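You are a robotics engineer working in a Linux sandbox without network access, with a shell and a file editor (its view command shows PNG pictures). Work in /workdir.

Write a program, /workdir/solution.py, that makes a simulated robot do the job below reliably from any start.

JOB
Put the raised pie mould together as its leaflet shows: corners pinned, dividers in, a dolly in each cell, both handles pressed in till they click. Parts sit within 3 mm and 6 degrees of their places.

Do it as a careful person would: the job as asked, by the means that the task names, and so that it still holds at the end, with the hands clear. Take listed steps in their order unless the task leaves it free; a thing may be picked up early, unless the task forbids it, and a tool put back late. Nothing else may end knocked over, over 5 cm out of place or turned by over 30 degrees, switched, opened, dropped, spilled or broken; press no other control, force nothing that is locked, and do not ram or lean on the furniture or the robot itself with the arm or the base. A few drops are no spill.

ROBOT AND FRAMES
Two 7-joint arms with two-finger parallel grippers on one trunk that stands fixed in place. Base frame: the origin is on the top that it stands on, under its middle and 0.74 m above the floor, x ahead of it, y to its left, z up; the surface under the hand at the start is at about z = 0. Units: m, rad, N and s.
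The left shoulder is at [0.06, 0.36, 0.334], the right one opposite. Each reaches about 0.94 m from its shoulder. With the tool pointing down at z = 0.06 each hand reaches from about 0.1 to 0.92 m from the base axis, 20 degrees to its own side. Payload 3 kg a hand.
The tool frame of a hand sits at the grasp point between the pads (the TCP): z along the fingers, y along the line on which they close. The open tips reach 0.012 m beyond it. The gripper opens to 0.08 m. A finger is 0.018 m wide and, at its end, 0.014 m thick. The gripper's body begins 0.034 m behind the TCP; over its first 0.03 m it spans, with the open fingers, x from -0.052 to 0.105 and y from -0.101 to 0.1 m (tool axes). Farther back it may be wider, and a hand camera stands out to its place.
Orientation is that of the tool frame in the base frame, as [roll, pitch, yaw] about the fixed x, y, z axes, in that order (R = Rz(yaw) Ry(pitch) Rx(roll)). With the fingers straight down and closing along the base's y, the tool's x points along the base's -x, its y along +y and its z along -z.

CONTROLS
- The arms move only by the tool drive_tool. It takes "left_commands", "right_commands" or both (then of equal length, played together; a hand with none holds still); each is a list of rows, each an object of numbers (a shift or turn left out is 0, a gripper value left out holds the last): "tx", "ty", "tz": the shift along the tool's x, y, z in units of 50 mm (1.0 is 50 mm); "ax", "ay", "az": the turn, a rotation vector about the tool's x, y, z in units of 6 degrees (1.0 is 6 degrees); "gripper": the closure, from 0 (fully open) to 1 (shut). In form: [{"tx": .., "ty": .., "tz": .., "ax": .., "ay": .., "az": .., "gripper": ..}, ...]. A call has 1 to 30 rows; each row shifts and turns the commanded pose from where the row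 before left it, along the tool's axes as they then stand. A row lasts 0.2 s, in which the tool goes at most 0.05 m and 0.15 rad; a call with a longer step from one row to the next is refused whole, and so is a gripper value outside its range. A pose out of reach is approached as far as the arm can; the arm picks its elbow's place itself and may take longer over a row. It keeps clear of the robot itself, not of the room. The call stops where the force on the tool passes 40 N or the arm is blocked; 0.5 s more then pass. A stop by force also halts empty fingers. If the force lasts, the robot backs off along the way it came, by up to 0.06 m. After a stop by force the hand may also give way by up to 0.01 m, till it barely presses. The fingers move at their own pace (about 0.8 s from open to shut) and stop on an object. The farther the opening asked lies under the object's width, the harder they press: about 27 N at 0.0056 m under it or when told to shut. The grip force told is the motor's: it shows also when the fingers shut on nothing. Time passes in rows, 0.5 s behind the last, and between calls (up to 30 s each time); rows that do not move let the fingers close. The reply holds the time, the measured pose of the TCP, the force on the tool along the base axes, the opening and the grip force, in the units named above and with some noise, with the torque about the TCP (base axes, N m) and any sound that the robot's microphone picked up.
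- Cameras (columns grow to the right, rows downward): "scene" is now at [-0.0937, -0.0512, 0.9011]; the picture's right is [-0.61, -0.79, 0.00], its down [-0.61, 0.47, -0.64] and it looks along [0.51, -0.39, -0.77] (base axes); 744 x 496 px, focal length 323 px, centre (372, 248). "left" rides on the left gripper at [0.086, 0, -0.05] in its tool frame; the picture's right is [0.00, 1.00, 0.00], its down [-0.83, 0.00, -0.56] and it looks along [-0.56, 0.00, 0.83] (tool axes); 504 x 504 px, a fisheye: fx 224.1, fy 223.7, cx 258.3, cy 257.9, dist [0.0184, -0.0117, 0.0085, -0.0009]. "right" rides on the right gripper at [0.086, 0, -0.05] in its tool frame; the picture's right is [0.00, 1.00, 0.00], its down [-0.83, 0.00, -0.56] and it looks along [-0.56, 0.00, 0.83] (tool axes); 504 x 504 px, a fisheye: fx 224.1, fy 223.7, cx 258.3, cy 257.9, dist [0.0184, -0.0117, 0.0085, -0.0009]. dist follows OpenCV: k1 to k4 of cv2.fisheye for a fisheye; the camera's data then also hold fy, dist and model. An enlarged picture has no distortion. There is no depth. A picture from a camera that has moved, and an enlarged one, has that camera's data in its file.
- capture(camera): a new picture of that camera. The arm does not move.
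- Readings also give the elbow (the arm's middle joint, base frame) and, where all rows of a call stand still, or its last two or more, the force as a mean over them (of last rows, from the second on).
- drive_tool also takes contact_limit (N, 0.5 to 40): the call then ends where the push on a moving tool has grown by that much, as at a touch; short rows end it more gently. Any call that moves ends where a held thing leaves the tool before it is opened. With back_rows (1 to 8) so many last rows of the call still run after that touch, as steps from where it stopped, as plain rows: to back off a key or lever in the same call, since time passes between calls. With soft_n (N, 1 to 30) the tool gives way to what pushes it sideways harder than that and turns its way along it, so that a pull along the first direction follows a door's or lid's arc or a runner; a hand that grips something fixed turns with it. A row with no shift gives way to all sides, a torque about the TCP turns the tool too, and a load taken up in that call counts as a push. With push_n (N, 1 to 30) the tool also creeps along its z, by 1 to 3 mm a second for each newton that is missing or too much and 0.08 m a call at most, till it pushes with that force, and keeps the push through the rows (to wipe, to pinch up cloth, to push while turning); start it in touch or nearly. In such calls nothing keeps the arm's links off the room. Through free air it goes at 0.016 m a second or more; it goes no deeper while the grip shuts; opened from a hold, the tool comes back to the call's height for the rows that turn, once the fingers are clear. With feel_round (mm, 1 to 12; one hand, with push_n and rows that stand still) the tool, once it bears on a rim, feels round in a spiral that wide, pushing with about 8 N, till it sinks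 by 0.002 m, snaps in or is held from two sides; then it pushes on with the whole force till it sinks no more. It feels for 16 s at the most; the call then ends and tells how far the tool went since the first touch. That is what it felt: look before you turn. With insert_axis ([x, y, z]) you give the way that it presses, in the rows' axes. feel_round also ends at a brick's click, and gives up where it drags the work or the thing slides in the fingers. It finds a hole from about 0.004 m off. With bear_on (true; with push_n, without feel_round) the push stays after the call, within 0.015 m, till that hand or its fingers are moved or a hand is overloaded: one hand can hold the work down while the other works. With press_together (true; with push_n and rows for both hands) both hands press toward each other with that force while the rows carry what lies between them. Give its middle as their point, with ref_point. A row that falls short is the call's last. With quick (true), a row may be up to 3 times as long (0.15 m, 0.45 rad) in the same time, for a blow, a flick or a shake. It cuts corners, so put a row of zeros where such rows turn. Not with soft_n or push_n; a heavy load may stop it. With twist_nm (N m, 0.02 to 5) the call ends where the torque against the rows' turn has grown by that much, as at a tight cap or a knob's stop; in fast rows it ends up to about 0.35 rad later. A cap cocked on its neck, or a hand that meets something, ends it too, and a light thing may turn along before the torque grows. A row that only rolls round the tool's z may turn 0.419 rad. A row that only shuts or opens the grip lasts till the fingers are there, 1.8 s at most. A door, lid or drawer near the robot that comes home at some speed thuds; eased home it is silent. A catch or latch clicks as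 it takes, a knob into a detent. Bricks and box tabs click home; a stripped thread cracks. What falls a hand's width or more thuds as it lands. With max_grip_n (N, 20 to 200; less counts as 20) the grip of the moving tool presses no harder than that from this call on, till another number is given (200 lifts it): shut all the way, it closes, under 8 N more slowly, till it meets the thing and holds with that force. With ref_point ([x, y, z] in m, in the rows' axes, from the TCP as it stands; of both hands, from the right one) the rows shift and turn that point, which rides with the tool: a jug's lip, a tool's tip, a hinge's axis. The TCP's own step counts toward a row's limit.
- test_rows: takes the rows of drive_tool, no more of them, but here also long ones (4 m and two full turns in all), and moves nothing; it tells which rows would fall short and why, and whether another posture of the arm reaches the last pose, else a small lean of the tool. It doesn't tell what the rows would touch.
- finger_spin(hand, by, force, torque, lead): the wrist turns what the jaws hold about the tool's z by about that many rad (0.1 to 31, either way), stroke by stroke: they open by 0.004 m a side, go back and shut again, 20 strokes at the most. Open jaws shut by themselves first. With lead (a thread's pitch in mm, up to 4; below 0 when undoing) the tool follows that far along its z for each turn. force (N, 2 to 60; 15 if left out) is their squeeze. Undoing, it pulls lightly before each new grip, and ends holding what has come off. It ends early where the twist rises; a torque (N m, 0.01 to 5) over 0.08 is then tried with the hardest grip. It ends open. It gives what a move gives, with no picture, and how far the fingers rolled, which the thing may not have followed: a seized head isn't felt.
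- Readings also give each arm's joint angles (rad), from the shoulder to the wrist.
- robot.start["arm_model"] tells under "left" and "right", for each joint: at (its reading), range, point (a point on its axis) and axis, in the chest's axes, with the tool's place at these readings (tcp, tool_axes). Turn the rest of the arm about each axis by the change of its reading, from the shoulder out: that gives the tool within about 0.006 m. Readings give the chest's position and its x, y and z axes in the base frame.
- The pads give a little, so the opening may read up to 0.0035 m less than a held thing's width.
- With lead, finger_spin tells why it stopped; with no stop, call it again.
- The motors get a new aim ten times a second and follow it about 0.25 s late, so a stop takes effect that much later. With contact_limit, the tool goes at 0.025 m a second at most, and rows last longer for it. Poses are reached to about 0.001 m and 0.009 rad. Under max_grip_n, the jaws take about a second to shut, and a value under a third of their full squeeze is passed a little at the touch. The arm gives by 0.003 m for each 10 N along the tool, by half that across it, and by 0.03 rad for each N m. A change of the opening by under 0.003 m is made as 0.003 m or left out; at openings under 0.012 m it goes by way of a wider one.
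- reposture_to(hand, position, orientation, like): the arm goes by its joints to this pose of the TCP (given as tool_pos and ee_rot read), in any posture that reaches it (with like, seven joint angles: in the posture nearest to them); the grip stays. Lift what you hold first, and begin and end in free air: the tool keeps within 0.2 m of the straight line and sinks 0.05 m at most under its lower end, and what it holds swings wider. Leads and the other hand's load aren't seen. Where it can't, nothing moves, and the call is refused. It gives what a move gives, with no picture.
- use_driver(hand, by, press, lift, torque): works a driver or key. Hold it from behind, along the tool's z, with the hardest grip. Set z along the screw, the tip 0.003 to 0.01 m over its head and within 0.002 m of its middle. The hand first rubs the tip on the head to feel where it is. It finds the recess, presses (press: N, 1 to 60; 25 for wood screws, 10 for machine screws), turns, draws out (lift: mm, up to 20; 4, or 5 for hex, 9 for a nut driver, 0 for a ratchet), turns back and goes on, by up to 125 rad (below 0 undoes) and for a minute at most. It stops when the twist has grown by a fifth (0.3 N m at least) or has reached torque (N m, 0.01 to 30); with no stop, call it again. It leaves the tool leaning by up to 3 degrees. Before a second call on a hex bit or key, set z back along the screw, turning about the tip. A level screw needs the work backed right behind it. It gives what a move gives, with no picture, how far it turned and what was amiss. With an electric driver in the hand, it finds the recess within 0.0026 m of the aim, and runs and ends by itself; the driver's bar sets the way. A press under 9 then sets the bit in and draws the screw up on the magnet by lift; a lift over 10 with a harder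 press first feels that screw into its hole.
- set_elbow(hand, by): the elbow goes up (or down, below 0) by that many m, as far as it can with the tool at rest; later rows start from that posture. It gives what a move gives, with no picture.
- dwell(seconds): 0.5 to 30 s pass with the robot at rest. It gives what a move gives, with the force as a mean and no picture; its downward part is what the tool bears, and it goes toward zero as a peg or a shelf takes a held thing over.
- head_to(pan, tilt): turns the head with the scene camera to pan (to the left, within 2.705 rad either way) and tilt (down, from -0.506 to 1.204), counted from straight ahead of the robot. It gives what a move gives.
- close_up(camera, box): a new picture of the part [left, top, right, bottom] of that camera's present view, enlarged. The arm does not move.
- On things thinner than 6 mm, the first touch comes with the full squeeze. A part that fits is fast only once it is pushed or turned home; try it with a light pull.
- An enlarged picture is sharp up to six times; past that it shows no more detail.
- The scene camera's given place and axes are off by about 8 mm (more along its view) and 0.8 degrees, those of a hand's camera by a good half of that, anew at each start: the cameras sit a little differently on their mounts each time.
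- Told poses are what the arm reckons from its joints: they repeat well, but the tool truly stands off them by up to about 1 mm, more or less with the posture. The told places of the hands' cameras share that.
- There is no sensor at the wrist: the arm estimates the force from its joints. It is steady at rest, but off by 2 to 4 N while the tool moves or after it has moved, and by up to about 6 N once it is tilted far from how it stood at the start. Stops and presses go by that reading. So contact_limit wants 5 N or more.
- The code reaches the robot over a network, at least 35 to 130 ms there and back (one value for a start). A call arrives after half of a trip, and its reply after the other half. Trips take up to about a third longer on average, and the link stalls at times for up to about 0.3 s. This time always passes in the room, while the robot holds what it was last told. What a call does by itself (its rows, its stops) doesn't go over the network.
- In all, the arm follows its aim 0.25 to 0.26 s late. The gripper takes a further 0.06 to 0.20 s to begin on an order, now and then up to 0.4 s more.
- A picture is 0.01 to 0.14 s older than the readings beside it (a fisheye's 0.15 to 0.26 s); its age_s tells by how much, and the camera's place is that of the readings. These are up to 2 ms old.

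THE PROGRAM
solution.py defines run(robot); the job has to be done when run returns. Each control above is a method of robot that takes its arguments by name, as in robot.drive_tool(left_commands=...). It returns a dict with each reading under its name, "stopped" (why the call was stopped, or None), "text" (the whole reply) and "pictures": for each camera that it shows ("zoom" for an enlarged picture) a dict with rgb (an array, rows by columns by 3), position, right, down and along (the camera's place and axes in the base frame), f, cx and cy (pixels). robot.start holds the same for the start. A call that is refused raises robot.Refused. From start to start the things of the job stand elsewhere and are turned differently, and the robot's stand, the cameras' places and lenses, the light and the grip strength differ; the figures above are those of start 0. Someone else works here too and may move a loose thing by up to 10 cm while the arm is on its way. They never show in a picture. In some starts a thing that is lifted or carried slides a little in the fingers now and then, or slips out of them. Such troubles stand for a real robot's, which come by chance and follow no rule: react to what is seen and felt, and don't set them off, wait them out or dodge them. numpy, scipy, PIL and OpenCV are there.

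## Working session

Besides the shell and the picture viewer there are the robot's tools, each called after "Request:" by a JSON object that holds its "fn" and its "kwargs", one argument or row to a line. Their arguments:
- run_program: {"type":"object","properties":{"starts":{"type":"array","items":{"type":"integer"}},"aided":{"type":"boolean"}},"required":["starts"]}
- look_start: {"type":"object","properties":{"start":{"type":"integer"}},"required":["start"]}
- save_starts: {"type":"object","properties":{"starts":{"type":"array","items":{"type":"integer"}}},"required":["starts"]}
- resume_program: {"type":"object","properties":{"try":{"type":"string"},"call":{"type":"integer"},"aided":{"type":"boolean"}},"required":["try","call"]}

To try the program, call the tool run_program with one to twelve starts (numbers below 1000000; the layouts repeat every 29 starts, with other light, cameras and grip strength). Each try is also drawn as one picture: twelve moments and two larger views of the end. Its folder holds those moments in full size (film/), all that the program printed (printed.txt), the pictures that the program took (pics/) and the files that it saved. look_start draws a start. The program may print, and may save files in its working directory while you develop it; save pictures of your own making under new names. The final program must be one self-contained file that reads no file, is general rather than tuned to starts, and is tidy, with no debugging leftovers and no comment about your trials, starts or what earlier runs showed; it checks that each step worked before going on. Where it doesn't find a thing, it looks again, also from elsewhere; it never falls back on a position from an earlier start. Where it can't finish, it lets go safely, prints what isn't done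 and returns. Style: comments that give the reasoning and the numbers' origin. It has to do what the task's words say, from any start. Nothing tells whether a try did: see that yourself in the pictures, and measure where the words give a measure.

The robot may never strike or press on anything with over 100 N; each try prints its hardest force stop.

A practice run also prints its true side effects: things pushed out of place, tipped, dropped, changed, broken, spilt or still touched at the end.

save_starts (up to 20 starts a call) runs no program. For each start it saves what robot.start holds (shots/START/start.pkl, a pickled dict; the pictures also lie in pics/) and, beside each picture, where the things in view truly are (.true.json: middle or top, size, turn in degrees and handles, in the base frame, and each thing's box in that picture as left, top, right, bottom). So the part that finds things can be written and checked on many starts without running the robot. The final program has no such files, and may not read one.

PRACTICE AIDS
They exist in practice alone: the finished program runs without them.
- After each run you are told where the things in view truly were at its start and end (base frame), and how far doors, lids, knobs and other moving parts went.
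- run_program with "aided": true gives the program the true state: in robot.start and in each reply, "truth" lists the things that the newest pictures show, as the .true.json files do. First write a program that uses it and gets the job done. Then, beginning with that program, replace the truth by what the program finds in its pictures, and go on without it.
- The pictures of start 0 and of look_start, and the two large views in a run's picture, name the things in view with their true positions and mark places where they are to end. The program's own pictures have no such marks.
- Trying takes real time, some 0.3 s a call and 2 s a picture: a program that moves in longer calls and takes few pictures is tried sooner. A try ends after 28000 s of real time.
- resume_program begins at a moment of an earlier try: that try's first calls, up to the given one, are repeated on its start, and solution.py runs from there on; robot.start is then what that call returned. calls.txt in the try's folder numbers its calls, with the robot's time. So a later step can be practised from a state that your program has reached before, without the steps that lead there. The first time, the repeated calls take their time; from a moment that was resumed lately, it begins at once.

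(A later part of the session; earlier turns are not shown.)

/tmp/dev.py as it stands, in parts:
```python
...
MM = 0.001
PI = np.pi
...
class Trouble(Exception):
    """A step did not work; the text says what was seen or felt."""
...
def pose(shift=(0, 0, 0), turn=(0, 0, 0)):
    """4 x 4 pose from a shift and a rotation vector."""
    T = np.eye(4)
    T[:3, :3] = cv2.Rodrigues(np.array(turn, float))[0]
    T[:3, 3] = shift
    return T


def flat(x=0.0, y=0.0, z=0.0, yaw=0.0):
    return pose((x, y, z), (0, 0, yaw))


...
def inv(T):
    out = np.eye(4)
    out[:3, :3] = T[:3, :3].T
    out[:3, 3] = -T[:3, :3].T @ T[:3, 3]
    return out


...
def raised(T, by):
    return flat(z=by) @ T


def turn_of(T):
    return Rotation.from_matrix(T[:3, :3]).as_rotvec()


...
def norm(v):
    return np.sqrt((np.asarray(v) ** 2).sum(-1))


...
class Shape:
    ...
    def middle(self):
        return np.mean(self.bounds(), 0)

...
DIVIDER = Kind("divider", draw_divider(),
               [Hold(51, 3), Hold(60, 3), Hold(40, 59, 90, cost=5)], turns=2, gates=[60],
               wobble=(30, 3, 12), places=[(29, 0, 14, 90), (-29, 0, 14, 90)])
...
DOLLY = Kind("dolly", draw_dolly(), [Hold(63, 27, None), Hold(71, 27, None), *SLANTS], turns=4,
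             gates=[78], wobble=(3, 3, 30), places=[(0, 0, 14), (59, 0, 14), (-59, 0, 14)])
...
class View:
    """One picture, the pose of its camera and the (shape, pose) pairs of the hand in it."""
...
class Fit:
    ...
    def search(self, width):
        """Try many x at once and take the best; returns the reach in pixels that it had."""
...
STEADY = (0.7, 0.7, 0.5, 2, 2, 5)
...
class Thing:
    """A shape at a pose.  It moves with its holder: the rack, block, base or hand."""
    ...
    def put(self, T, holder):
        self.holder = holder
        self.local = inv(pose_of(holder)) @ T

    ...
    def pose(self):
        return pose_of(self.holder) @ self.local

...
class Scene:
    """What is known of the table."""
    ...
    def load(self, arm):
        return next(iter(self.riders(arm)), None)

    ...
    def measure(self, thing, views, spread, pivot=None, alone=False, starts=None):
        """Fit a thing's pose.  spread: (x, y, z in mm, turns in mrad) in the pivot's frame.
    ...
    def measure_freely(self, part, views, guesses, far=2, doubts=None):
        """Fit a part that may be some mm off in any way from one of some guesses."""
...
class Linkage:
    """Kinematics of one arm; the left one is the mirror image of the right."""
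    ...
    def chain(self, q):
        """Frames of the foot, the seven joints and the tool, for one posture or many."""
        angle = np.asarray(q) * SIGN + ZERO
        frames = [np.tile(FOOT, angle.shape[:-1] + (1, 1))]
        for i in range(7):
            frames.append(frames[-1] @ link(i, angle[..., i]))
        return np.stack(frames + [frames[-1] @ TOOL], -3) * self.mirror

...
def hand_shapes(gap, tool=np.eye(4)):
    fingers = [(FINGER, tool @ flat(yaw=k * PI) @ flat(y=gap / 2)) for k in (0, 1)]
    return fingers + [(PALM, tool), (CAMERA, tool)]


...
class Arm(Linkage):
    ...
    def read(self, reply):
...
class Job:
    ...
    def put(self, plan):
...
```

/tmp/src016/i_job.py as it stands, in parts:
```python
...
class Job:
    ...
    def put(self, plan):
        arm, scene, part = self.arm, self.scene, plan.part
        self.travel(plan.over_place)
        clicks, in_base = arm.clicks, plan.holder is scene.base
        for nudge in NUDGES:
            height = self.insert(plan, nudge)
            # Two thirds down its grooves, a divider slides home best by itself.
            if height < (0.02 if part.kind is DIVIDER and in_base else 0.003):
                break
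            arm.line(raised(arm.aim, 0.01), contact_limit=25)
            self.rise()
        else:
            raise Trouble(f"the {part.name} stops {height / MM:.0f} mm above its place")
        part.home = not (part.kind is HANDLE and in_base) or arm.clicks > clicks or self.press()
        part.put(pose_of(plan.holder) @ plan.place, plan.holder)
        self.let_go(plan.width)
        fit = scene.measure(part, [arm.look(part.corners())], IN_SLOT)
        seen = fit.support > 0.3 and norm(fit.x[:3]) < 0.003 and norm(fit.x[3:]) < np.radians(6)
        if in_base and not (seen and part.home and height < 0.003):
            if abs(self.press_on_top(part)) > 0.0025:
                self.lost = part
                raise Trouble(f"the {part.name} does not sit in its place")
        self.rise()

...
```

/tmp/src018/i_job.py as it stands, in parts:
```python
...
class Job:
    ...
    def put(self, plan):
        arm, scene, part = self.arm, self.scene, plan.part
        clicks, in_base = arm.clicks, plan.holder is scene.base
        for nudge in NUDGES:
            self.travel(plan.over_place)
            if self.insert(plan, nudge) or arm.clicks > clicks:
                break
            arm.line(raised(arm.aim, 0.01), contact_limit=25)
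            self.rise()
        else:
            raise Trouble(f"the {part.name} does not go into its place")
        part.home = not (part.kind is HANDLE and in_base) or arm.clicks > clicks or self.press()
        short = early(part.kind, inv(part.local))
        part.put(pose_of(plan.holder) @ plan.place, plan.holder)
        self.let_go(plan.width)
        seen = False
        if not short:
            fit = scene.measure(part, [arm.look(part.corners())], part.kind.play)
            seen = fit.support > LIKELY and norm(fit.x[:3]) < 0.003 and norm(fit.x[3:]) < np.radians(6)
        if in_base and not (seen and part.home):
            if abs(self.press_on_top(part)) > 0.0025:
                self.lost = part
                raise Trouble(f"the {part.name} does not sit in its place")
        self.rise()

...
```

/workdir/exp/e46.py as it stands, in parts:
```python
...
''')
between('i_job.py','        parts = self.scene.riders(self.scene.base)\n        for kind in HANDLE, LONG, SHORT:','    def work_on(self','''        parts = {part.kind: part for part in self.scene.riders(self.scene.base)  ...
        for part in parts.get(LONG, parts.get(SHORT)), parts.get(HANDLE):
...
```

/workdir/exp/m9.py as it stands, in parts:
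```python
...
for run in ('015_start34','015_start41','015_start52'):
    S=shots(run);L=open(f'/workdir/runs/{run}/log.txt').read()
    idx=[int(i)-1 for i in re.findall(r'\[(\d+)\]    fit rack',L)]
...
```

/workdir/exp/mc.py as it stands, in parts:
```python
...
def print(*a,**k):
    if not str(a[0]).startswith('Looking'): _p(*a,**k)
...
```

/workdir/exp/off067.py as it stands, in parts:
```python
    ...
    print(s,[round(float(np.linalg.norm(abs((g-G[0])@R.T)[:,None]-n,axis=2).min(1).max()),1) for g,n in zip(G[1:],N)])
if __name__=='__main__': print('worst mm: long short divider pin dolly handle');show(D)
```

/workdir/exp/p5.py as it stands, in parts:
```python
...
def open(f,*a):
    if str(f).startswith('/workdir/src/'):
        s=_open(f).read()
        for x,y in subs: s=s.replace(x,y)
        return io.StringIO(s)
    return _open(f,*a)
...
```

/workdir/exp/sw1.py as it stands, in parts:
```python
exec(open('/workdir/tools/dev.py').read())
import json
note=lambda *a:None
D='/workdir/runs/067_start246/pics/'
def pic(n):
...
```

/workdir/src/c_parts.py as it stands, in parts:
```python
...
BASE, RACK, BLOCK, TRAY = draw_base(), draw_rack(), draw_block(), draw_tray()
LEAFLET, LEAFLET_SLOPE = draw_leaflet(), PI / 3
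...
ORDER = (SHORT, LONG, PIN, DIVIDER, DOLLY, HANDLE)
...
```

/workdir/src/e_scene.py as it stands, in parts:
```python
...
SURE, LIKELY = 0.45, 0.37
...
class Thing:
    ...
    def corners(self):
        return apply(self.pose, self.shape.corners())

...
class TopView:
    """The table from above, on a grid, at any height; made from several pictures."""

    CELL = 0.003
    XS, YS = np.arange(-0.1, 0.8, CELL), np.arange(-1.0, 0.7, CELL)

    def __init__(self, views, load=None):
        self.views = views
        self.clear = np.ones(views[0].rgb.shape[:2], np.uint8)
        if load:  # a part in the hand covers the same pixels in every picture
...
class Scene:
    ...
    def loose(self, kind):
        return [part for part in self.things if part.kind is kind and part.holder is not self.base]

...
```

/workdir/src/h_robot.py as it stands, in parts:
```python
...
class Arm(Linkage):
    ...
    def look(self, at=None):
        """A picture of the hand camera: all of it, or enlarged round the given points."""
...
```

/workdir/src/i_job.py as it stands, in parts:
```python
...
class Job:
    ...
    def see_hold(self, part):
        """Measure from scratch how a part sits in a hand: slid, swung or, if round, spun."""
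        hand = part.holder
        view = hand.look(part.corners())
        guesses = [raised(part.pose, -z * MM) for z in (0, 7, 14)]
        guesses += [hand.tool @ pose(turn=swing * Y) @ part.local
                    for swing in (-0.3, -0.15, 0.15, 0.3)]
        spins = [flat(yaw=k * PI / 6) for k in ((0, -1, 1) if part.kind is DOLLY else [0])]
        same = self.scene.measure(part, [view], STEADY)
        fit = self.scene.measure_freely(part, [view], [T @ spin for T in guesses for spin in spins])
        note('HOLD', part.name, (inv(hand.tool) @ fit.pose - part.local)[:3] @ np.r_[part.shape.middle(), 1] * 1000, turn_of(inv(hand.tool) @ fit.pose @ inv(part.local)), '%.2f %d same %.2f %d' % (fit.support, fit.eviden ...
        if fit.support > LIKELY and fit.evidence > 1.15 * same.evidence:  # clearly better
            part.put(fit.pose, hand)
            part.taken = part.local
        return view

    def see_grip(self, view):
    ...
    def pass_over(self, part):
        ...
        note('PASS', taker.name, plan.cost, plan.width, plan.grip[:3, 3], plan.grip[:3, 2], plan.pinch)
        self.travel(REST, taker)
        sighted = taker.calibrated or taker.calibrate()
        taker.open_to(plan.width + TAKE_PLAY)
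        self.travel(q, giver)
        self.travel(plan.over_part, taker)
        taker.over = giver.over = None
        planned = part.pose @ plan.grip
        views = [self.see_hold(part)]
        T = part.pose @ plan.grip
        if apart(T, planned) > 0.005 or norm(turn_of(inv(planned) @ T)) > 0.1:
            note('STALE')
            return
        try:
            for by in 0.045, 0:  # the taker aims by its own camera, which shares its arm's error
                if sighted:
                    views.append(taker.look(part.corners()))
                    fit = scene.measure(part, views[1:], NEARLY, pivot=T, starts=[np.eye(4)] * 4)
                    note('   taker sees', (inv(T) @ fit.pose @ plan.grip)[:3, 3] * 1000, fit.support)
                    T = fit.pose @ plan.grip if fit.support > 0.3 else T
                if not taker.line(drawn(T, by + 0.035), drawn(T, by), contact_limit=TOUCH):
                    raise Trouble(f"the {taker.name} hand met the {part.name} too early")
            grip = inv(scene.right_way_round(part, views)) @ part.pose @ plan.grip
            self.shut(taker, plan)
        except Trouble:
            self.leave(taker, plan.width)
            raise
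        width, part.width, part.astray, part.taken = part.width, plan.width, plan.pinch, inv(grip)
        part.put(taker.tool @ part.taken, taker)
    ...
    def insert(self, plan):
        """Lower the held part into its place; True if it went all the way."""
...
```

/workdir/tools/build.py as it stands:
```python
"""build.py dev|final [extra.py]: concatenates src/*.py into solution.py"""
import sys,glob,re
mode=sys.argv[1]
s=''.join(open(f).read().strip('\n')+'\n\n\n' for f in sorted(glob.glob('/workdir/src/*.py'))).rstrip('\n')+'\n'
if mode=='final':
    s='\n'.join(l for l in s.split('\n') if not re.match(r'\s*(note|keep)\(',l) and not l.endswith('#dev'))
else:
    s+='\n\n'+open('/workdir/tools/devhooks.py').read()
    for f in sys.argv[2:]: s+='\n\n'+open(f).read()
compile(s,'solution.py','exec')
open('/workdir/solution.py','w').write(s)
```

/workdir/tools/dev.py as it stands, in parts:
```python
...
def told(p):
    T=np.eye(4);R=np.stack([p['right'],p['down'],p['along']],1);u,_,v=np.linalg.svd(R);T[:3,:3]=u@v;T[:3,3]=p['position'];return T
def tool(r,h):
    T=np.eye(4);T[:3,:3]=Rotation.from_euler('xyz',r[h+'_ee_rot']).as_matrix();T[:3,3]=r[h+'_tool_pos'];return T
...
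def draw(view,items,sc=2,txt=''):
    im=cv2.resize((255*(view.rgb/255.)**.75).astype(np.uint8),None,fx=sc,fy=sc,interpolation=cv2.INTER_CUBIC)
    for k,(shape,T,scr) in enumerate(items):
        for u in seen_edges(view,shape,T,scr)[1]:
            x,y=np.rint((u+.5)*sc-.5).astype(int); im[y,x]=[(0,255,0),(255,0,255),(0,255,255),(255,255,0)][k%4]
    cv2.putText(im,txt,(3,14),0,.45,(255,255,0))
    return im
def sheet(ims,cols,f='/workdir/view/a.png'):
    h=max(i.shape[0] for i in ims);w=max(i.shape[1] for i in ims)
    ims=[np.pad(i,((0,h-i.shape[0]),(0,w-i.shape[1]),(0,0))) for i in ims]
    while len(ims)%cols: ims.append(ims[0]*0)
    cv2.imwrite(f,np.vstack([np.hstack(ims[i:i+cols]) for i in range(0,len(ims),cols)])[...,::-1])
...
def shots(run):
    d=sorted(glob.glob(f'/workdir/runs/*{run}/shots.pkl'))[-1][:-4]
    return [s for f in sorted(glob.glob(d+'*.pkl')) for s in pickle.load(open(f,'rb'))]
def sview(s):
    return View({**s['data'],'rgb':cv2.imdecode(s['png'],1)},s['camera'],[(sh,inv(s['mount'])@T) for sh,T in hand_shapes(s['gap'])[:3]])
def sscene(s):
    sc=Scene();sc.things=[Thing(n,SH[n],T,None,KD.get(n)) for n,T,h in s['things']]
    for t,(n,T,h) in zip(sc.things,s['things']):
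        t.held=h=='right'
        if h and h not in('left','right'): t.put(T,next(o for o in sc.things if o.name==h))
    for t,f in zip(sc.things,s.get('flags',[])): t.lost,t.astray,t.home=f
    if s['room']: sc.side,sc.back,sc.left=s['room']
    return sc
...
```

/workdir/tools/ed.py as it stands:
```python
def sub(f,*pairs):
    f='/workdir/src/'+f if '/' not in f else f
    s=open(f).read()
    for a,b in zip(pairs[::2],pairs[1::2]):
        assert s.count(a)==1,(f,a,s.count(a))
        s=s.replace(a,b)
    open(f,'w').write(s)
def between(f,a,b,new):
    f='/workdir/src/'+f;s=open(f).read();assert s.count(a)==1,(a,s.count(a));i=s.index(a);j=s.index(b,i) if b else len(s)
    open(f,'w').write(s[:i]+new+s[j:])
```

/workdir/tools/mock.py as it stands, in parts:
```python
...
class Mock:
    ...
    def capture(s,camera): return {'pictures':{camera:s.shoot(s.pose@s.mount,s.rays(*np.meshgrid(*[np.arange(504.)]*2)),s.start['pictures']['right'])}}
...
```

```bash
cd /workdir && cat > exp/sw2.py <<'EOF'
exec(open('/workdir/tools/dev.py').read())
import json,os
note=lambda *a:None
cv2.setNumThreads(1)
def near(sc,part,view,tl):
    local=inv(tl)@part.pose
    guesses = [raised(part.pose, -z * MM) for z in (0, 7, 14)]
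    guesses += [tl @ pose(turn=swing * Y) @ local for swing in (-0.3, -0.15, 0.15, 0.3)]
    spins = [flat(yaw=k * PI / 6) for k in ((0, -1, 1) if part.kind is DOLLY else [0])]
    return sc.measure(part, [view], STEADY),sc.measure_freely(part, [view], [T @ spin for T in guesses for spin in spins])
def wide(sc,part,view,tl):
    local=inv(tl)@part.pose
    g=[tl@pose(z*Z,s*Y)@flat(z=-z)@local for z in (.0025,.009) for s in np.arange(-1.6,1.61,.16)]
    return sc.measure_freely(part,[view],g)
def show(tag,part,tl,same,f,w,t):
    loc=inv(tl)@part.pose;mid=np.r_[part.shape.middle(),1]
    d=lambda x:'%s %s'%((((inv(tl)@x.pose-loc)@mid)[:3]*1000).round(),turn_of(inv(tl)@x.pose@inv(loc)).round(2))
    far=norm(turn_of(inv(f.pose)@w.pose))>.15
    print(tag,part.name[:6],'A' if part.astray else '-','same %.2f %d near %.2f %d wide %.2f %d'%(same.support,same.evidence,f.support,f.evidence,w.support,w.evidence),('FAR '+d(f)+' -> '+d(w)) if far else '','%.0fs'%t,flush=True)
if __name__=='__main__':
  for run in sys.argv[1:]:
    if run=='246':
        D='/workdir/runs/067_start246/pics/'
        M=np.eye(4);M[:3,:3]=np.array([[0,1,0],[-.83,0,-.56],[-.56,0,.83]]).T;u,_,v=np.linalg.svd(M[:3,:3]);M[:3,:3]=u@v;M[:3,3]=.086,0,-.05
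        for n in 312,325,345,352,371,377:
          for sw in 0,.3,.6:
            p=json.load(open(D+'%d_zoom.json'%n));p['rgb']=cv2.imread(D+'%d_zoom.png'%n)[...,::-1].copy()
            C=told(p);tl=C@inv(M);v=View(p,C,hand_shapes(.057,inv(M))[:3])
            sc=Scene();part=Thing('divider',DIVIDER.shape,kind=DIVIDER);sc.things=[part];part.astray=True
            L=np.eye(4);L[:3,:3]=np.array([[1,0,0],[0,0,1],[0,-1,0]]).T
            part.put(tl@flat(z=.010)@pose(turn=sw*Y)@L@flat(x=-.028,z=-.028),None)
            same,f=near(sc,part,v,tl);t=time.time();w=wide(sc,part,v,tl);show('246:%d:%.1f'%(n,sw),part,tl,same,f,w,time.time()-t)
        continue
    S=shots(run)
    for l in open(glob.glob(f'/workdir/runs/{run}/log.txt')[0]):
        if '] HOLD' not in l: continue
        i=int(l[1:l.index(']')])-1
        if i>=len(S): break
        s=S[i];sc=sscene(s);v=sview(s)
        o=Linkage('left' if s['hand']=='right' else 'right');v.hand+=hand_shapes(.03,inv(v.camera)@o.chain(s['lq'])[8])
        part=next((t for t,(n,T,h) in zip(sc.things,s['things']) if h==s['hand']),None)
        if not part: continue
        same,f=near(sc,part,v,s['tool']);t=time.time()
        w=wide(sc,part,v,s['tool']) if max(same.support,f.support)<.6 else f
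        show('%s:%d'%(run,i),part,s['tool'],same,f,w,time.time()-t)
EOF
export OMP_NUM_THREADS=1 OPENBLAS_NUM_THREADS=1
(timeout 560 python exp/sw2.py 246 050_start192 > exp/sw2a.txt 2>&1 &) ; timeout 560 python exp/sw2.py 058_start198 058_start203 058_start204 062_start223 062_start226 065_start237 049_start176 049_start177 049_start178 049_start179 049_start180 049_start181 048_start170 048_start172 048_start173 048_start175 047_start155 045_start156 044_start140 044_start143 044_start146 043_start148 > exp/sw2b.txt 2>&1; sleep 5; sed 's/  */ /g' exp/sw2a.txt | grep -E "^246|FAR|Error" | cut -c1-190; wc -l exp/sw2?.txt; sed 's/  */ /g' exp/sw2b.txt | grep -E "FAR|Error" | cut -c1-190
```

```text
246:312:0.0 divide A same 0.18 -26 near 0.30 91 wide 0.76 137 FAR [-5. -2. 1.] [-0.15 0.03 -0.02] -> [ 4. -1. 23.] [-0.12 0.87 -0.02] 8s
246:312:0.3 divide A same 0.22 -17 near 0.29 93 wide 0.76 136 FAR [-6. -3. -9.] [-0.14 -0.31 0.02] -> [ 3. -1. 15.] [-0.12 0.57 -0. ] 8s
246:312:0.6 divide A same 0.19 -10 near 0.76 136 wide 0.76 137 7s
246:325:0.0 divide A same 0.21 -15 near 0.28 66 wide 0.70 147 FAR [-2. -4. -9.] [-0.1 -0.22 0.11] -> [11. -1. 27.] [-0.16 1.15 0. ] 8s
246:325:0.3 divide A same 0.23 -15 near 0.48 50 wide 0.69 147 FAR [ 3. -1. 3.] [-0.13 0.32 0.06] -> [10. -1. 19.] [-0.15 0.85 0.03] 7s
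246:325:0.6 divide A same 0.10 -8 near 0.45 72 wide 0.69 147 FAR [ 4. -5. -6.] [-0.11 -0.04 0.09] -> [ 6. -1. 11.] [-0.14 0.55 0.04] 7s
246:345:0.0 divide A same 0.23 -19 near 0.25 72 wide 0.52 132 FAR [-2. -5. -7.] [-0.18 -0.23 0.03] -> [15. -3. 25.] [-0.17 1.1 0.05] 7s
246:345:0.3 divide A same 0.28 -1 near 0.29 71 wide 0.74 162 FAR [ 4. -3. 4.] [-0.16 0.33 0.03] -> [10. -2. 20.] [-0.16 0.82 0.08] 7s
246:345:0.6 divide A same 0.25 -8 near 0.54 121 wide 0.74 163 7s
246:352:0.0 divide A same 0.18 -24 near 0.24 83 wide 0.67 143 FAR [-10. -3. -0.] [-0.18 -0.15 0.03] -> [11. -2. 28.] [-0.17 1.11 0.06] 7s
246:352:0.3 divide A same 0.21 -22 near 0.51 105 wide 0.68 145 FAR [ 6. -1. 7.] [-0.16 0.28 0.05] -> [10. -2. 20.] [-0.16 0.81 0.08] 7s
246:352:0.6 divide A same 0.23 -10 near 0.52 114 wide 0.68 143 FAR [-14. -2. 7.] [-0.13 -0.03 0.11] -> [ 7. -2. 12.] [-0.14 0.51 0.1 ] 8s
246:371:0.0 divide A same 0.24 -14 near 0.36 83 wide 0.73 159 FAR [ 1. -3. -4.] [-0.12 -0.05 0.12] -> [10. -3. 26.] [-0.17 1.02 0.09] 7s
246:371:0.3 divide A same 0.22 -7 near 0.39 73 wide 0.73 157 FAR [ 3. -3. 3.] [-0.15 0.27 0.06] -> [ 8. -3. 18.] [-0.15 0.72 0.11] 7s
246:371:0.6 divide A same 0.24 -10 near 0.52 131 wide 0.75 160 7s
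246:377:0.0 divide A same 0.23 -16 near 0.16 82 wide 0.35 114 FAR [-12. -6. 6.] [-0.13 -0.01 0.1 ] -> [16. 0. 21.] [-0.17 0.99 0.03] 7s
246:377:0.3 divide A same 0.21 -22 near 0.58 84 wide 0.47 157 FAR [-3. -3. 11.] [-0.15 0.29 0.08] -> [12. -1. 15.] [-0.15 0.71 0.09] 7s
246:377:0.6 divide A same 0.23 -16 near 0.43 154 wide 0.37 127 7s
050_start192:168 handle - same 0.51 88 near 0.47 91 wide 0.30 112 FAR [-1. -0. 0.] [0. 0. 0.01] -> [-2. 0. 1.] [-0. 0.53 -0.01] 11s
050_start192:169 handle - same 0.54 77 near 0.47 88 wide 0.27 127 FAR [-1. -0. 1.] [0.01 0.01 0.02] -> [-1. 2. 1.] [-0.01 0.86 0.01] 10s
050_start192:170 handle - same 0.54 122 near 0.58 125 wide 0.31 185 FAR [0. 0. 0.] [-0.01 0. -0.02] -> [ 1. -1. 0.] [-0.01 0.86 -0.01] 11s
050_start192:177 handle - same 0.57 61 near 0.55 110 wide 0.30 116 FAR [-2. 0. 2.] [-0.03 0.02 -0.02] -> [ 8. 0. -1.] [-0.02 0.9 -0.01] 11s
050_start192:178 handle - same 0.56 110 near 0.55 113 wide 0.29 144 FAR [-0. -0. -0.] [0.01 0. 0.01] -> [ 1. -1. 0.] [ 0.02 0.85 -0.01] 11s
050_start192:179 handle - same 0.43 117 near 0.56 134 wide 0.33 197 FAR [ 0. 0. -0.] [0.01 0. 0.02] -> [ 1. -1. 0.] [ 0.02 0.85 -0.01] 11s
050_start192:187 handle - same 0.50 116 near 0.51 117 wide 0.33 180 FAR [ 0. -0. -0.] [-0. -0. -0.] -> [1. 2. 0.] [ 0. 0.84 -0. ] 11s
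050_start192:188 handle - same 0.47 91 near 0.36 124 wide 0.43 154 FAR [-1. 1. 0.] [ 0.01 0.53 -0.02] -> [1. 2. 0.] [ 0.01 0.83 -0.02] 11s
050_start192:195 handle - same 0.60 71 near 0.39 120 wide 0.24 179 FAR [-2. 0. 1.] [-0. 0.01 0. ] -> [-4. 1. 3.] [ 0. 0.96 -0. ] 12s
050_start192:196 handle - same 0.34 99 near 0.30 110 wide 0.28 183 FAR [ 0. 2. -0.] [0.04 0.01 0.04] -> [-1. 2. 2.] [0.05 0.95 0.01] 13s
050_start192:197 handle - same 0.32 90 near 0.50 109 wide 0.25 174 FAR [ 8. -2. -5.] [ 0.04 -0.24 0.02] -> [-1. 2. 2.] [0.06 0.95 0.01] 12s
050_start192:200 handle A same 0.31 50 near 0.49 62 wide 0.42 59 FAR [ 8. -0. 3.] [-0.01 -0.13 -0.03] -> [ 4. -2. 8.] [ 0.01 -1.49 0.02] 12s
050_start192:209 handle A same 0.31 16 near 0.22 46 wide 0.29 49 FAR [-0. -0. -3.] [-0.12 0.31 -0.04] -> [ -8. 0. -12.] [-0.16 1.64 -0.04] 10s
050_start192:242 handle - same 0.46 115 near 0.47 118 wide 0.27 167 FAR [ 0. -0. -0.] [0. 0. 0.] -> [ 1. -1. 0.] [ 0. 0.84 -0.01] 11s
   63 exp/sw2a.txt
   90 exp/sw2b.txt
  153 total
```

```bash
cd /workdir && tail -1 exp/sw2b.txt; grep -vc " 0s" exp/sw2b.txt; grep -E "TROUBLE|DROP|PICK|PASS|LAY" runs/050_start192/log.txt | sed 's/  */ /g' | cut -c1-110 | awk '{n=substr($1,2)+0} n<245' | tail -30
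cat > exp/sw3.py <<'EOF'
import sys
A=sys.argv[1:];sys.argv=sys.argv[:1]
exec(open('/workdir/exp/sw2.py').read())
ims=[];SS={}
for a in A:
    run,i=a.split(':');S=SS.setdefault(run,None) or shots(run);SS[run]=S;s=S[int(i)];sc=sscene(s);v=sview(s)
    part=next((t for t,(n,T,h) in zip(sc.things,s['things']) if h==s['hand']),None)
    same,f=near(sc,part,v,s['tool']);w=wide(sc,part,v,s['tool'])
    for x,n in (f,'near'),(w,'wide'): ims.append(draw(v,[(part.shape,inv(v.camera)@x.pose,v.hand)],1,'%s %s %.2f %d'%(a,n,x.support,x.evidence)))
sheet(ims,2 if len(ims)<5 else 4)
EOF
OMP_NUM_THREADS=1 python exp/sw3.py 050_start192:170 050_start192:196
```

```text
049_start179:83 pin A same 0.79 89 near 0.83 95 wide 0.83 95  0s
34
[81] PICK 4.899390987511634 0.047 [-0.006 0.001 0.039] [ 0.99 -0.109 -0.094]
[84] PASS left 25.50356156731066 0.044 [0. 0. 0.011] [-0.935 0. 0.354] True
[91] PASS right 2.726254232669346 0.027 [0. 0. 0.075] [-0.184 0.076 -0.98 ] False
[123] TROUBLE the arm was stopped on its way
[133] PICK 5.3871654636759505 0.044 [-0.005 -0.008 0.017] [0.01 0.972 0.236]
[134] PICK 3.407907726875029 0.041 [-0.001 -0.005 0.018] [-0.007 0.99 0.14 ]
[135] PICK 2.9630174416757677 0.038 [-0.001 -0.008 0.019] [0.046 0.999 0.015]
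[138] PASS left 26.65718622388664 0.048 [0. 0. 0.017] [ 0. -0.869 0.495] True
[142] PASS right 6.9289124778872155 0.016 [0. 0. 0.024] [-0.199 0. -0.98 ] False
[155] TROUBLE the arm was stopped on its way
[161] PASS left 26.04009577065501 0.016 [-0. 0. 0.016] [0.322 0. 0.947] True
[165] PASS right 5.582681712281096 0.048 [0. 0. 0.024] [-0. -0.199 -0.98 ] False
[170] PASS left 26.390739334344346 0.016 [0.003 0. 0.021] [0.201 0. 0.979] True
[174] PASS right 5.6690308355913075 0.048 [0. 0. 0.024] [-0. -0.199 -0.98 ] False
[179] PASS left 26.17690901741933 0.016 [0.003 0. 0.021] [0.201 0. 0.979] True
[183] PASS right 5.223188680356257 0.048 [0. 0. 0.024] [-0. -0.199 -0.98 ] False
[188] PASS left 25.848083153663815 0.016 [-0. 0. 0.018] [-0.12 0. 0.993] True
[192] PASS right 6.208212822297286 0.048 [0. 0. 0.024] [-0. -0.296 -0.955] False
[197] PASS left 26.076035229288713 0.016 [-0. 0. 0.018] [-0.12 0. 0.993] True
[201] PASS right 7.75568554632818 0.048 [0. 0. 0.031] [-0. -0.565 -0.825] False
[204] TROUBLE the right hand met the handle too early
[209] PASS right 7.994381373527708 0.048 [0. 0. 0.031] [-0. -0.565 -0.825] False
[212] TROUBLE the right hand met the handle too early
[217] PASS right 7.704209984053288 0.048 [0. 0. 0.034] [ 0. 0.296 -0.955] False
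[220] TROUBLE the right hand met the handle too early
[224] LAY DOWN handle [ 0.413 -0.33 0.023]
[231] PICK 1.8550309542608634 0.016 [-0.019 -0. 0.032] [1. 0.003 0.02 ]
[234] PASS left 27.925021465641773 0.016 [0.011 0. 0.027] [-0.026 0. 1. ] True
[238] PASS right 6.0700734167575465 0.048 [0. 0. 0.024] [ 0. 0.199 -0.98 ] False
[243] PASS left 25.935456310865188 0.016 [-0. 0. 0.018] [-0.12 0. 0.993] True
```

View /workdir/view/a.png

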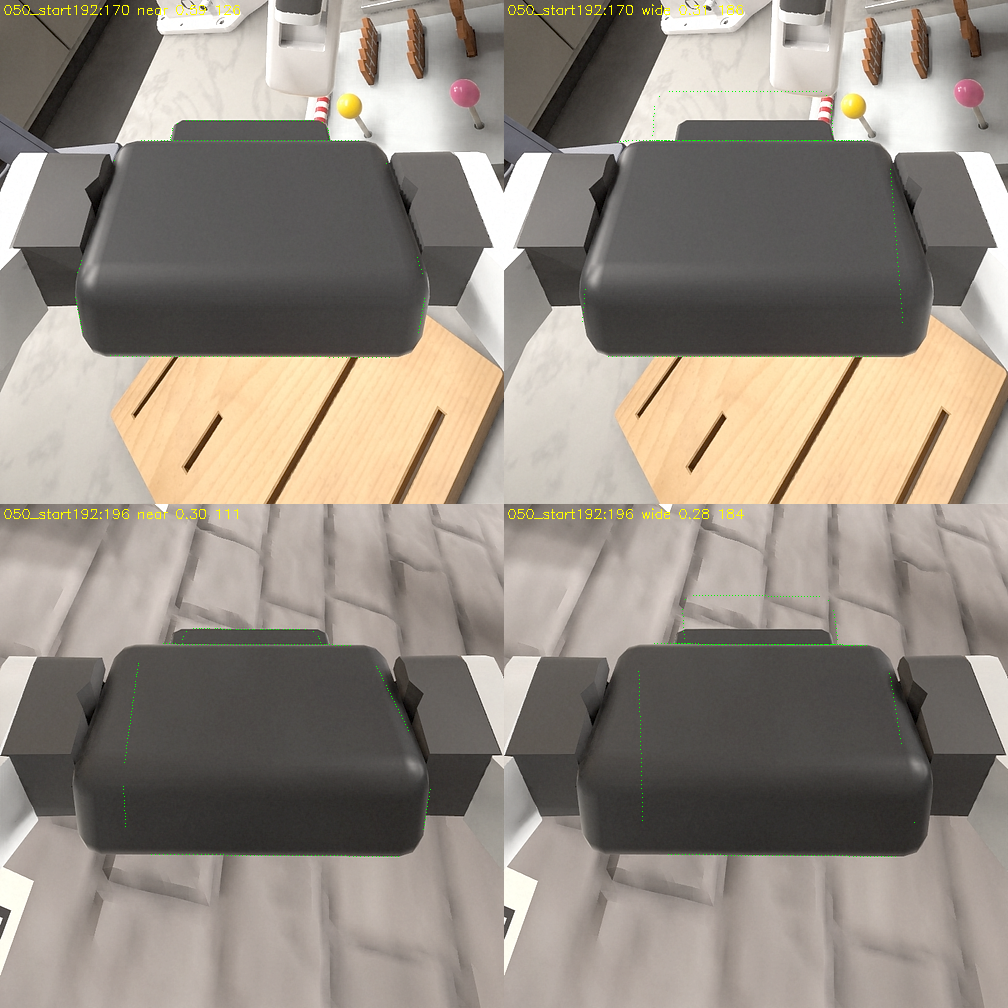

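```bash
cd /workdir && cat > exp/sw4.py <<'EOF'
import glob,re,collections
rows=[]
for f in sorted(glob.glob('/workdir/runs/0[3-6]*/log.txt')):
    L=[l for l in open(f) if re.search('HOLD|taker sees|TROUBLE|  gap',l)]
    for i,l in enumerate(L):
        if 'HOLD' in l and i+3<len(L) and 'taker sees' in L[i+1]:
            m=re.search(r'(-?[\d.]+) (-?\d+) same (-?[\d.]+) (-?\d+)',l)
            if not m: continue
            t1=float(L[i+1].split()[-1]);t2=float(L[i+2].split()[-1]) if 'taker' in L[i+2] else -1
            nxt=''.join(L[i+2:i+5]).split('HOLD')[0]
            rows.append((f.split('/')[-2],l.split()[0],l.split()[2],max(float(m[1]),float(m[3])),round(t1,2),round(t2,2),'TROUBLE' not in nxt))
c=collections.Counter((r[3]>.37,r[4]>.3,r[5]>.3,r[6]) for r in rows)
print('hold ok, t1 ok, t2 ok, success')
for k in sorted(c): print(k,c[k])
for r in rows:
    if (min(r[4],r[5])<.3)==r[6]: print(r)
EOF
python exp/sw4.py
```

```text
hold ok, t1 ok, t2 ok, success
(False, False, False, False) 14
(False, False, False, True) 4
(False, False, True, True) 1
(False, True, False, False) 5
(False, True, False, True) 3
(False, True, True, False) 2
(False, True, True, True) 3
(True, False, False, True) 1
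(True, True, False, True) 1
(True, True, True, False) 1
(True, True, True, True) 185
('039_start132', '[96]', 'divider', 0.2, 0.26, 0.4, True)
('044_start143', '[155]', 'dolly', 0.29, 0.17, 0.17, True)
('044_start146', '[129]', 'long', 0.54, 0.55, 0.61, False)
('047_start155', '[27]', 'pin', 0.43, 0.3, 0.24, True)
('049_start181', '[190]', 'handle', 0.33, 0.51, 0.45, False)
('050_start192', '[356]', 'handle', 0.28, 0.41, 0.35, False)
('050_start192', '[378]', 'handle', 0.31, 0.41, 0.18, True)
('050_start192', '[446]', 'handle', 0.37, 0.5, 0.27, True)
('050_start192', '[586]', 'handle', 0.18, 0.23, 0.18, True)
('050_start192', '[667]', 'handle', 0.26, 0.23, 0.23, True)
('050_start192', '[679]', 'handle', 0.24, 0.19, 0.2, True)
```

```bash
cd /workdir && python - <<'EOF'
import sys; sys.path.insert(0,'tools')
from ed import sub
sub('i_job.py',
'''        """Measure from scratch how a part sits in a hand: slid, swung or, if round, spun."""
        hand = part.holder
        view = hand.look(part.corners())
''','''        """Measure from scratch how a part sits in a hand: slid, swung or, if round, spun.

        Returns the picture, and whether it bears out the pose in which the part is left.
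        """
        hand = part.holder
        view = hand.look(part.corners())
        freely = functools.partial(self.scene.measure_freely, part, [view])
''',
'''        fit = self.scene.measure_freely(part, [view], [T @ spin for T in guesses for spin in spins])
''','''        fit = freely([T @ spin for T in guesses for spin in spins])
        if part.astray and same.support < SURE:
            # Pinched by its edges it may swing by a quarter turn, about the pads' middles or tips.
            swung = freely([hand.tool @ pose(z * Z, swing * Y) @ flat(z=-z) @ part.local
                            for z in (2.5 * MM, 9 * MM) for swing in np.linspace(-1.6, 1.6, 21)])
            swung = freely([swung.pose] * 3)  # held by its corners, it also hangs a little askew
            if swung.support > SURE and swung.evidence > fit.evidence:
                fit = swung
''',
'''            part.taken = part.local
        return view
''','''            part.taken, same = part.local, fit
        return view, same.support > LIKELY
''',
'''        views = [self.see_hold(part)]
        T = part.pose @ plan.grip
''','''        view, known = self.see_hold(part)
        views, T = [view], part.pose @ plan.grip
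''',
'''                if sighted:
                    views.append''','''                seen = False
                if sighted:
                    views.append''',
'''                    T = fit.pose @ plan.grip if fit.support > 0.3 else T
''','''                    seen = fit.support > 0.3
                    T = fit.pose @ plan.grip if seen else T
                if not (seen or known):  # to reach for it blindly could knock it off the table
                    raise Trouble(f"neither hand sees how the {part.name} is held")
''')
EOF
python tools/build.py dev && awk 'length>100 && !/note\(/' src/i_job.py
```

```text
(no output)
```

Request:
{"fn": "run_program", "kwargs": {
  "starts": [246]
}}

```text
start 246: the program ran to its end; ended at 1296 s after 650 calls; force stops 0; side effects: none; picture: runs/068_start246/film.png
truly, at the start (base frame, m): mould base middle [0.241, -0.177, 0.007], turned -174.0 degrees; long mould wall middle [0.394, 0.104, 0.044], turned -82.0 degrees; short mould wall middle [0.327, 0.151, 0.044], turned -82.0 degrees; copper divider middle [0.267, 0.142, 0.048], turned -82.0 degrees; long mould wall middle [0.454, 0.113, 0.044], turned -82.0 degrees; short mould wall middle [0.343, 0.04, 0.044], turned -82.0 degrees; copper divider middle [0.284, 0.031, 0.048], turned -82.0 degrees; corner pin middle [0.439, -0.403, 0.048], turned -97.0 degrees; corner pin middle [0.433, -0.446, 0.048], turned -97.0 degrees; corner pin middle [0.485, -0.408, 0.048], turned -97.0 degrees; corner pin middle [0.479, -0.451, 0.048], turned -97.0 degrees; pie dolly middle [0.444, -0.546, 0.045], turned -127.0 degrees; pie dolly middle [0.281, -0.368, 0.045], turned -146.0 degrees; pie dolly middle [0.252, -0.457, 0.045], turned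 -77.0 degrees; mould handle middle [0.397, -0.378, 0.043], turned -7.0 degrees; mould handle middle [0.387, -0.459, 0.043], turned -7.0 degrees
truly, at the end (base frame, m): mould base middle [0.314, -0.169, 0.007], turned -174.0 degrees; long mould wall middle [0.318, -0.201, 0.04], turned -174.0 degrees; short mould wall middle [0.403, -0.161, 0.04], turned -84.0 degrees; copper divider middle [0.344, -0.167, 0.053], turned -85.0 degrees; long mould wall middle [0.311, -0.137, 0.04], turned 5.0 degrees; short mould wall middle [0.225, -0.178, 0.04], turned -84.0 degrees; copper divider middle [0.286, -0.173, 0.053], turned -85.0 degrees; corner pin middle [0.401, -0.129, 0.049], turned -36.0 degrees; corner pin middle [0.222, -0.146, 0.049], turned -39.0 degrees; corner pin middle [0.407, -0.192, 0.049], turned -41.0 degrees; corner pin middle [0.228, -0.21, 0.049], turned -39.0 degrees; pie dolly middle [0.257, -0.175, 0.059], turned -174.0 degrees; pie dolly middle [0.374, -0.164, 0.059], turned -174.0 degrees; pie dolly middle [0.315, -0.17, 0.059], turned -84.0 degrees; mould handle middle [0.434, -0.158, 0.025], turned 5.0 degrees; mould handle middle [0.195, -0.181, 0.025], turned -175.0 degrees
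Looking again, because the handle does not sit in its place.
Looking again, because neither hand sees how the handle is held.
Looking again, because neither hand sees how the handle is held.
The mould is together: every part is in its place and both handles have clicked.
```

```bash
cd /workdir && grep -E "TROUBLE|PICK|PASS|LAY|HOLD|taker|SEEK|MOVE|STALE|NUDGE|SLID" runs/068_start246/log.txt | sed -E 's/([0-9]\.[0-9]{2})[0-9]{4,}/\1/g; s/ +/ /g' | cut -c1-130; grep -B22 -m1 "does not sit" runs/068_start246/log.txt | sed -E 's/([0-9]\.[0-9]{4})[0-9]{4,}/\1/g; s/ +/ /g' | cut -c1-170
```

```text
[6] MOVE short wall base [0.09 0. ] cost 1.2 lean 0.20 [ 0.9 0.3 0.3 2. -0.2 1. -0.4] [ 1.1 -0.4 -0.5 2.8 -0.5 0.8 -0.6] t 14.8
[15] MOVE short wall base [-0.09 0. ] cost 2.5 lean 0.60 [ 1.1 0.3 0. 2. -0.4 1.3 -0.5] [ 1.5 -0.4 -0.4 2.8 -0.5 1.3 -0.3] t 108.2
[21] MOVE long wall base [0. 0.032] cost 1.3 lean 0.30 [ 1.3 0.3 -0.5 2.1 0.7 0.7 1.8] [ 0.8 -0.3 -0.2 2.7 0.1 0.9 0.5] t 144.0
[24] SLID 0
[27] MOVE long wall base [ 0. -0.032] cost 1.4 lean 0.30 [ 0.6 0.4 0.4 1.9 -0.4 1.1 -0.5] [ 0.4 -0.4 0.1 2.8 0.2 1. 0.3] t 181.3
[33] MOVE pin base [0.09 0.032] cost 0.8 lean 0.20 [-0.1 -0.2 -0.1 2.6 0.1 0.9 0.6] [ 0.3 -0.1 0.2 2.5 0.1 1. 0.4] t 221.9
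[38] MOVE pin base [ 0.09 -0.032] cost 0.8 lean 0.20 [-0.1 -0.1 -0.1 2.5 0.2 0.9 0.6] [ 0.3 -0.2 0.1 2.6 0.1 1. 0.3] t 258.8
[43] MOVE pin base [-0.09 0.032] cost 2.6 lean 0.45 [ 0.2 -0.1 -0.4 2.5 -0.2 1.2 -0.3] [ 0.8 -0.4 0.2 2.8 -0.1 1.2 -0.3] t 297.2
[48] MOVE pin base [-0.09 -0.032] cost 3.0 lean 0.60 [ 0.1 0.2 -0.3 2.1 0. 1.4 -0.1] [ 0.5 -0.5 0.3 2.8 0.1 1.4 -0.2] t 340.5
[53] MOVE divider base [0.029 0. ] cost 0.8 lean 0.20 [ 1. 0.2 0.2 2.1 -0.2 1. -0.4] [ 0.7 -0.4 -0. 2.8 -0.2 0.8 -0.8] t 382.4
[59] MOVE divider base [-0.029 0. ] cost 1.6 lean 0.45 [ 1.1 0.1 0.1 2.3 -0.3 1.2 -0.4] [ 1.1 -0.4 -0.3 2.8 -0.5 1.1 -0.5] t 415.9
[65] MOVE dolly base [0.059 0. ] cost 2.6 lean 0.80 [ 0.4 -0.3 -0.2 2.8 -0.3 1.5 -0.2] [0.3 0.1 0.2 2.2 0.2 1.6 0.2] t 449.5
[71] MOVE dolly base [0. 0.] cost 4.0 lean 0.45 [-0.3 -0.6 -0.2 2.9 -0.2 1.2 -0.1] [ 0.4 -0.3 0.1 2.7 0.4 1.1 0.5] t 489.5
[77] MOVE dolly base [-0.059 0. ] cost 4.8 lean -0.50 [ 1.4 1.4 -1.6 2.6 1.1 1.1 0.8] [ 1.2 -0.4 -0.5 2.7 -0.1 1.3 -2.8] t 530.2
[86] MOVE handle base [0.12 0. ] cost 2.9 lean 0.45 [ 0.3 -0.1 -0.3 2.6 -0. 1.1 0.1] [ 0.5 0.1 -0. 2.3 0.2 1.1 0.2] t 591.5
[89] SLID 0
[92] TROUBLE the handle does not sit in its place
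[96] SEEK handle [ 0.427 -0.577 0.007] [ 0.411 0.699 -0.585] 0 0
[97] SEEK handle [ 0.476 -0.578 0.017] [ 0.103 -0.33 0.938] 0.35 49.60
[98] SEEK handle [ 0.465 -0.575 0.021] [ 0.177 -0.38 0.908] 0.22 45.83
[101] SEEK handle [ 0.438 -0.159 0.02 ] [-0.006 1. 0.012] 0.47 127.67
[101] NUDGE handle [ 0.438 -0.209 0.015] [0.008 0.08 ] [-0.506 0.109 -0.856]
[108] SEEK handle [ 0.441 -0.087 0.015] [-0.393 0.92 -0.016] 0.52 146.34
[108] PICK 1.95 0.038 [-0.01 0.005 0.019] [ 0.04 -0.999 0.001]
[111] HOLD handle [ 4.793 -3.073 8.663] [ 0.242 -0.004 0.015] 0.47 99 same 0.55 78
[111] PASS left 28.61 0.048 [ 0. -0. 0.023] [0. 0.904 0.428] True
[115] HOLD handle [-0.233 2.118 -9.33 ] [-0.013 0.095 0.026] 0.24 116 same 0.16 61
[116] taker sees [2.809 1.897 1.458] 0.27
[116] TROUBLE neither hand sees how the handle is held
[120] HOLD handle [ 2.469 0.314 -2.105] [-0.004 0.079 0.02 ] 0.44 77 same 0.39 57
[120] PASS left 29.16 0.048 [ 0. -0. 0.023] [0. 0.904 0.428] True
[121] HOLD handle [ 0.194 -0.346 2.33 ] [ 0.006 -0.198 -0.053] 0.34 101 same 0.32 89
[122] taker sees [ 1.066 -0.964 0.736] 0.26
[122] TROUBLE neither hand sees how the handle is held
[126] HOLD handle [-0.036 -0.276 -0.242] [0.034 0.013 0.009] 0.42 54 same 0.39 57
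[126] PASS left 28.57 0.048 [ 0. -0. 0.023] [0. 0.904 0.428] True
[127] HOLD handle [-7.578 5.332 -6.767] [-0.244 -0.08 -0.027] 0.55 97 same 0.25 25
[127] STALE
[128] HOLD handle [ 3.827 0.652 -3.16 ] [0.005 0.074 0.016] 0.54 96 same 0.55 98
[128] PASS left 27.25 0.048 [ 0. -0. 0.015] [0. 0.819 0.574] True
[129] HOLD handle [-1.038 -2.917 0.428] [-0.005 -0.013 -0.008] 0.53 96 same 0.51 88
[130] taker sees [ 2.479 -1.123 0.436] 0.72
[131] taker sees [-1.228 0.042 -0.803] 0.50
[132] HOLD handle [ 0.039 -0.441 0.196] [0.013 0.007 0.008] 0.42 193 same 0.42 178
[132] PASS right 6.65 0.016 [0. 0. 0.024] [ 0.199 -0. -0.98 ] False
[133] HOLD handle [ 1.761 -0.128 -0.739] [0.016 0.007 0.018] 0.70 190 same 0.53 190
[134] taker sees [ 1.136 -0.484 0.719] 0.55
[135] taker sees [-1.443 0.154 1.262] 0.60
[136] HOLD handle [-1.279 0.181 0.703] [-0.008 0.009 -0.005] 0.74 98 same 0.60 81
[136] MOVE handle block [-0.041 -0.047] cost 1.5 lean 0.19 [ 0.4 -0. 0.1 2. 0.2 1.8 0.4] [-0.6 -0.4 0.5 2.9 0.6 0.7 1.1] t 1122.3
[142] MOVE handle base [0.12 0. ] cost 2.9 lean 0.45 [ 0.2 -0.1 -0.3 2.6 -0. 1.1 0.1] [ 0.5 0.1 -0. 2.3 0.2 1.1 0.2] t 1158.0
[147] SLID 1
[151] MOVE handle base [-0.12 0. ] cost 8.9 lean -0.10 [-0.6 -0.3 0.4 2.8 0.1 0.8 -3.4] [ 1.2 0.1 0. 2.8 2.6 -0.2 -1.5] t 1208.5
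[89] SLID 0
[90] fit base [ 0.6 -0.4 0.5 -0.6 2.8 0.1] sup 0.64 0.64 n 2364
[91] fit handle held [ -1. -0.1 1.5 0.2 -29.1 0.3] sup 0.70 0.72 n 227
[91] fit handle held [ 0.4 -0.4 0. -2. -5.2 -0.8] sup 0.53 0.54 n 239
[91] fit handle held [ -1.4 -0.4 2. 5.8 -34.9 3.1] sup 0.78 0.80 n 227
[91] fit base alone [-0.6 0.1 0.1 -0.1 -0.1 1.8] sup 0.86 0.87 n 392
[91] miss [0.1 0.4 0.6] lag [-0.3 0. ] [-2. -1. -2.] [0.9 1. 0.4]
[91] binds 5.0605 [0.3 1.2 1.9]
[91] binds 4.1605 [0.7 2.3 1.1]
[91] FEEL time: 651.1 right joints allow a turn about the tool's z of: [2.443, -4.712] the right tool went since the first touch: [0.0004, -0.0024, -0.0038] [1.9 2.3 4.9]
[91] seat [ 1.848 -1.308 -0.042] [ 0. 1. -1.5]
[91] press 0.0577 [-0.5 2.8 4.6] False
[91] press 0.0577 [-0.7 2.3 7.3] False
[91] press 0.0568 [-0.4 1.5 13.1] False
[91] press 0.0563 [-0.8 0.7 18.2] False
[91] press 0.0561 [-0.6 1.9 21.3] False
[91] press 0.0557 [ 0. 0.4 26.2] False
[91] press 0.0536 [ 7.4 2.8 21.1] False
[91] press 0.0503 [ 5.7 2.8 18.1] False
[91] press 0.0457 [ 5.1 3.1 13. ] False
[92] fit base [ 0.2 -0.8 0.6 -0.3 5.5 -5.2] sup 0.52 0.52 n 1927
[92] patted -0.0048 [-1. 2.4 1. ]
[92] TROUBLE the handle does not sit in its place
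```

```bash
cd /workdir && cat > exp/sw5.py <<'EOF'
_init=Job.__init__
def _restored(job,robot):
    if robot.start['time']<1: return _init(job,robot)
    S=pickle.load(open('/workdir/runs/068_start246/shots.pkl','rb'));s=S[53]
    for c in ('right','left'): robot.start.setdefault('pictures',{}).update(robot.capture(camera=c)['pictures'])
    _init(job,robot);sc=job.scene;job.arm.mount=s['mount'];job.arm.calibrated=True;job.unseen=[]
    sc.side,sc.back,sc.left=s['room'];KD={k.name:k for k in ORDER};H=dict(base=sc.base,rack=sc.rack,block=sc.block,tray=Thing('tray',TRAY))
    for n,T,h in s['things']:
        t=H.get(n) or Thing(n,KD[n].shape if n in KD else LEAFLET,kind=KD.get(n));t.put(T,None);sc.things.append(t)
    for t,(n,T,h) in zip(sc.things,s['things']):
        if h: t.put(T,H[h]);t.home=t.clicked=h=='base'
    for x in S[:8]:
        if x['data'].get('model')=='fisheye' and abs(x['tool'][2,3]-.34)<.01 and x['gap']<.05 and not x['things']:
            sc.first_views.append(View({**x['data'],'rgb':cv2.imdecode(x['png'],1)},x['camera']));_shots.append(x)
    p=max(sc.loose(DIVIDER),key=lambda t:t.pose[1,3])
    L=np.eye(4);L[:3,:3]=np.array([[1,0,0],[0,0,1],[0,-1,0]]).T
    p.put(job.arm.tool@flat(z=.010)@L@flat(x=-.028,z=-.028),job.arm);p.taken=p.local;p.width=float(job.arm.gap);p.astray=p.fell=True
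    job.prepare=lambda:None
Job.__init__=_restored
EOF
python tools/build.py dev exp/sw5.py
```

```text
(no output)
```

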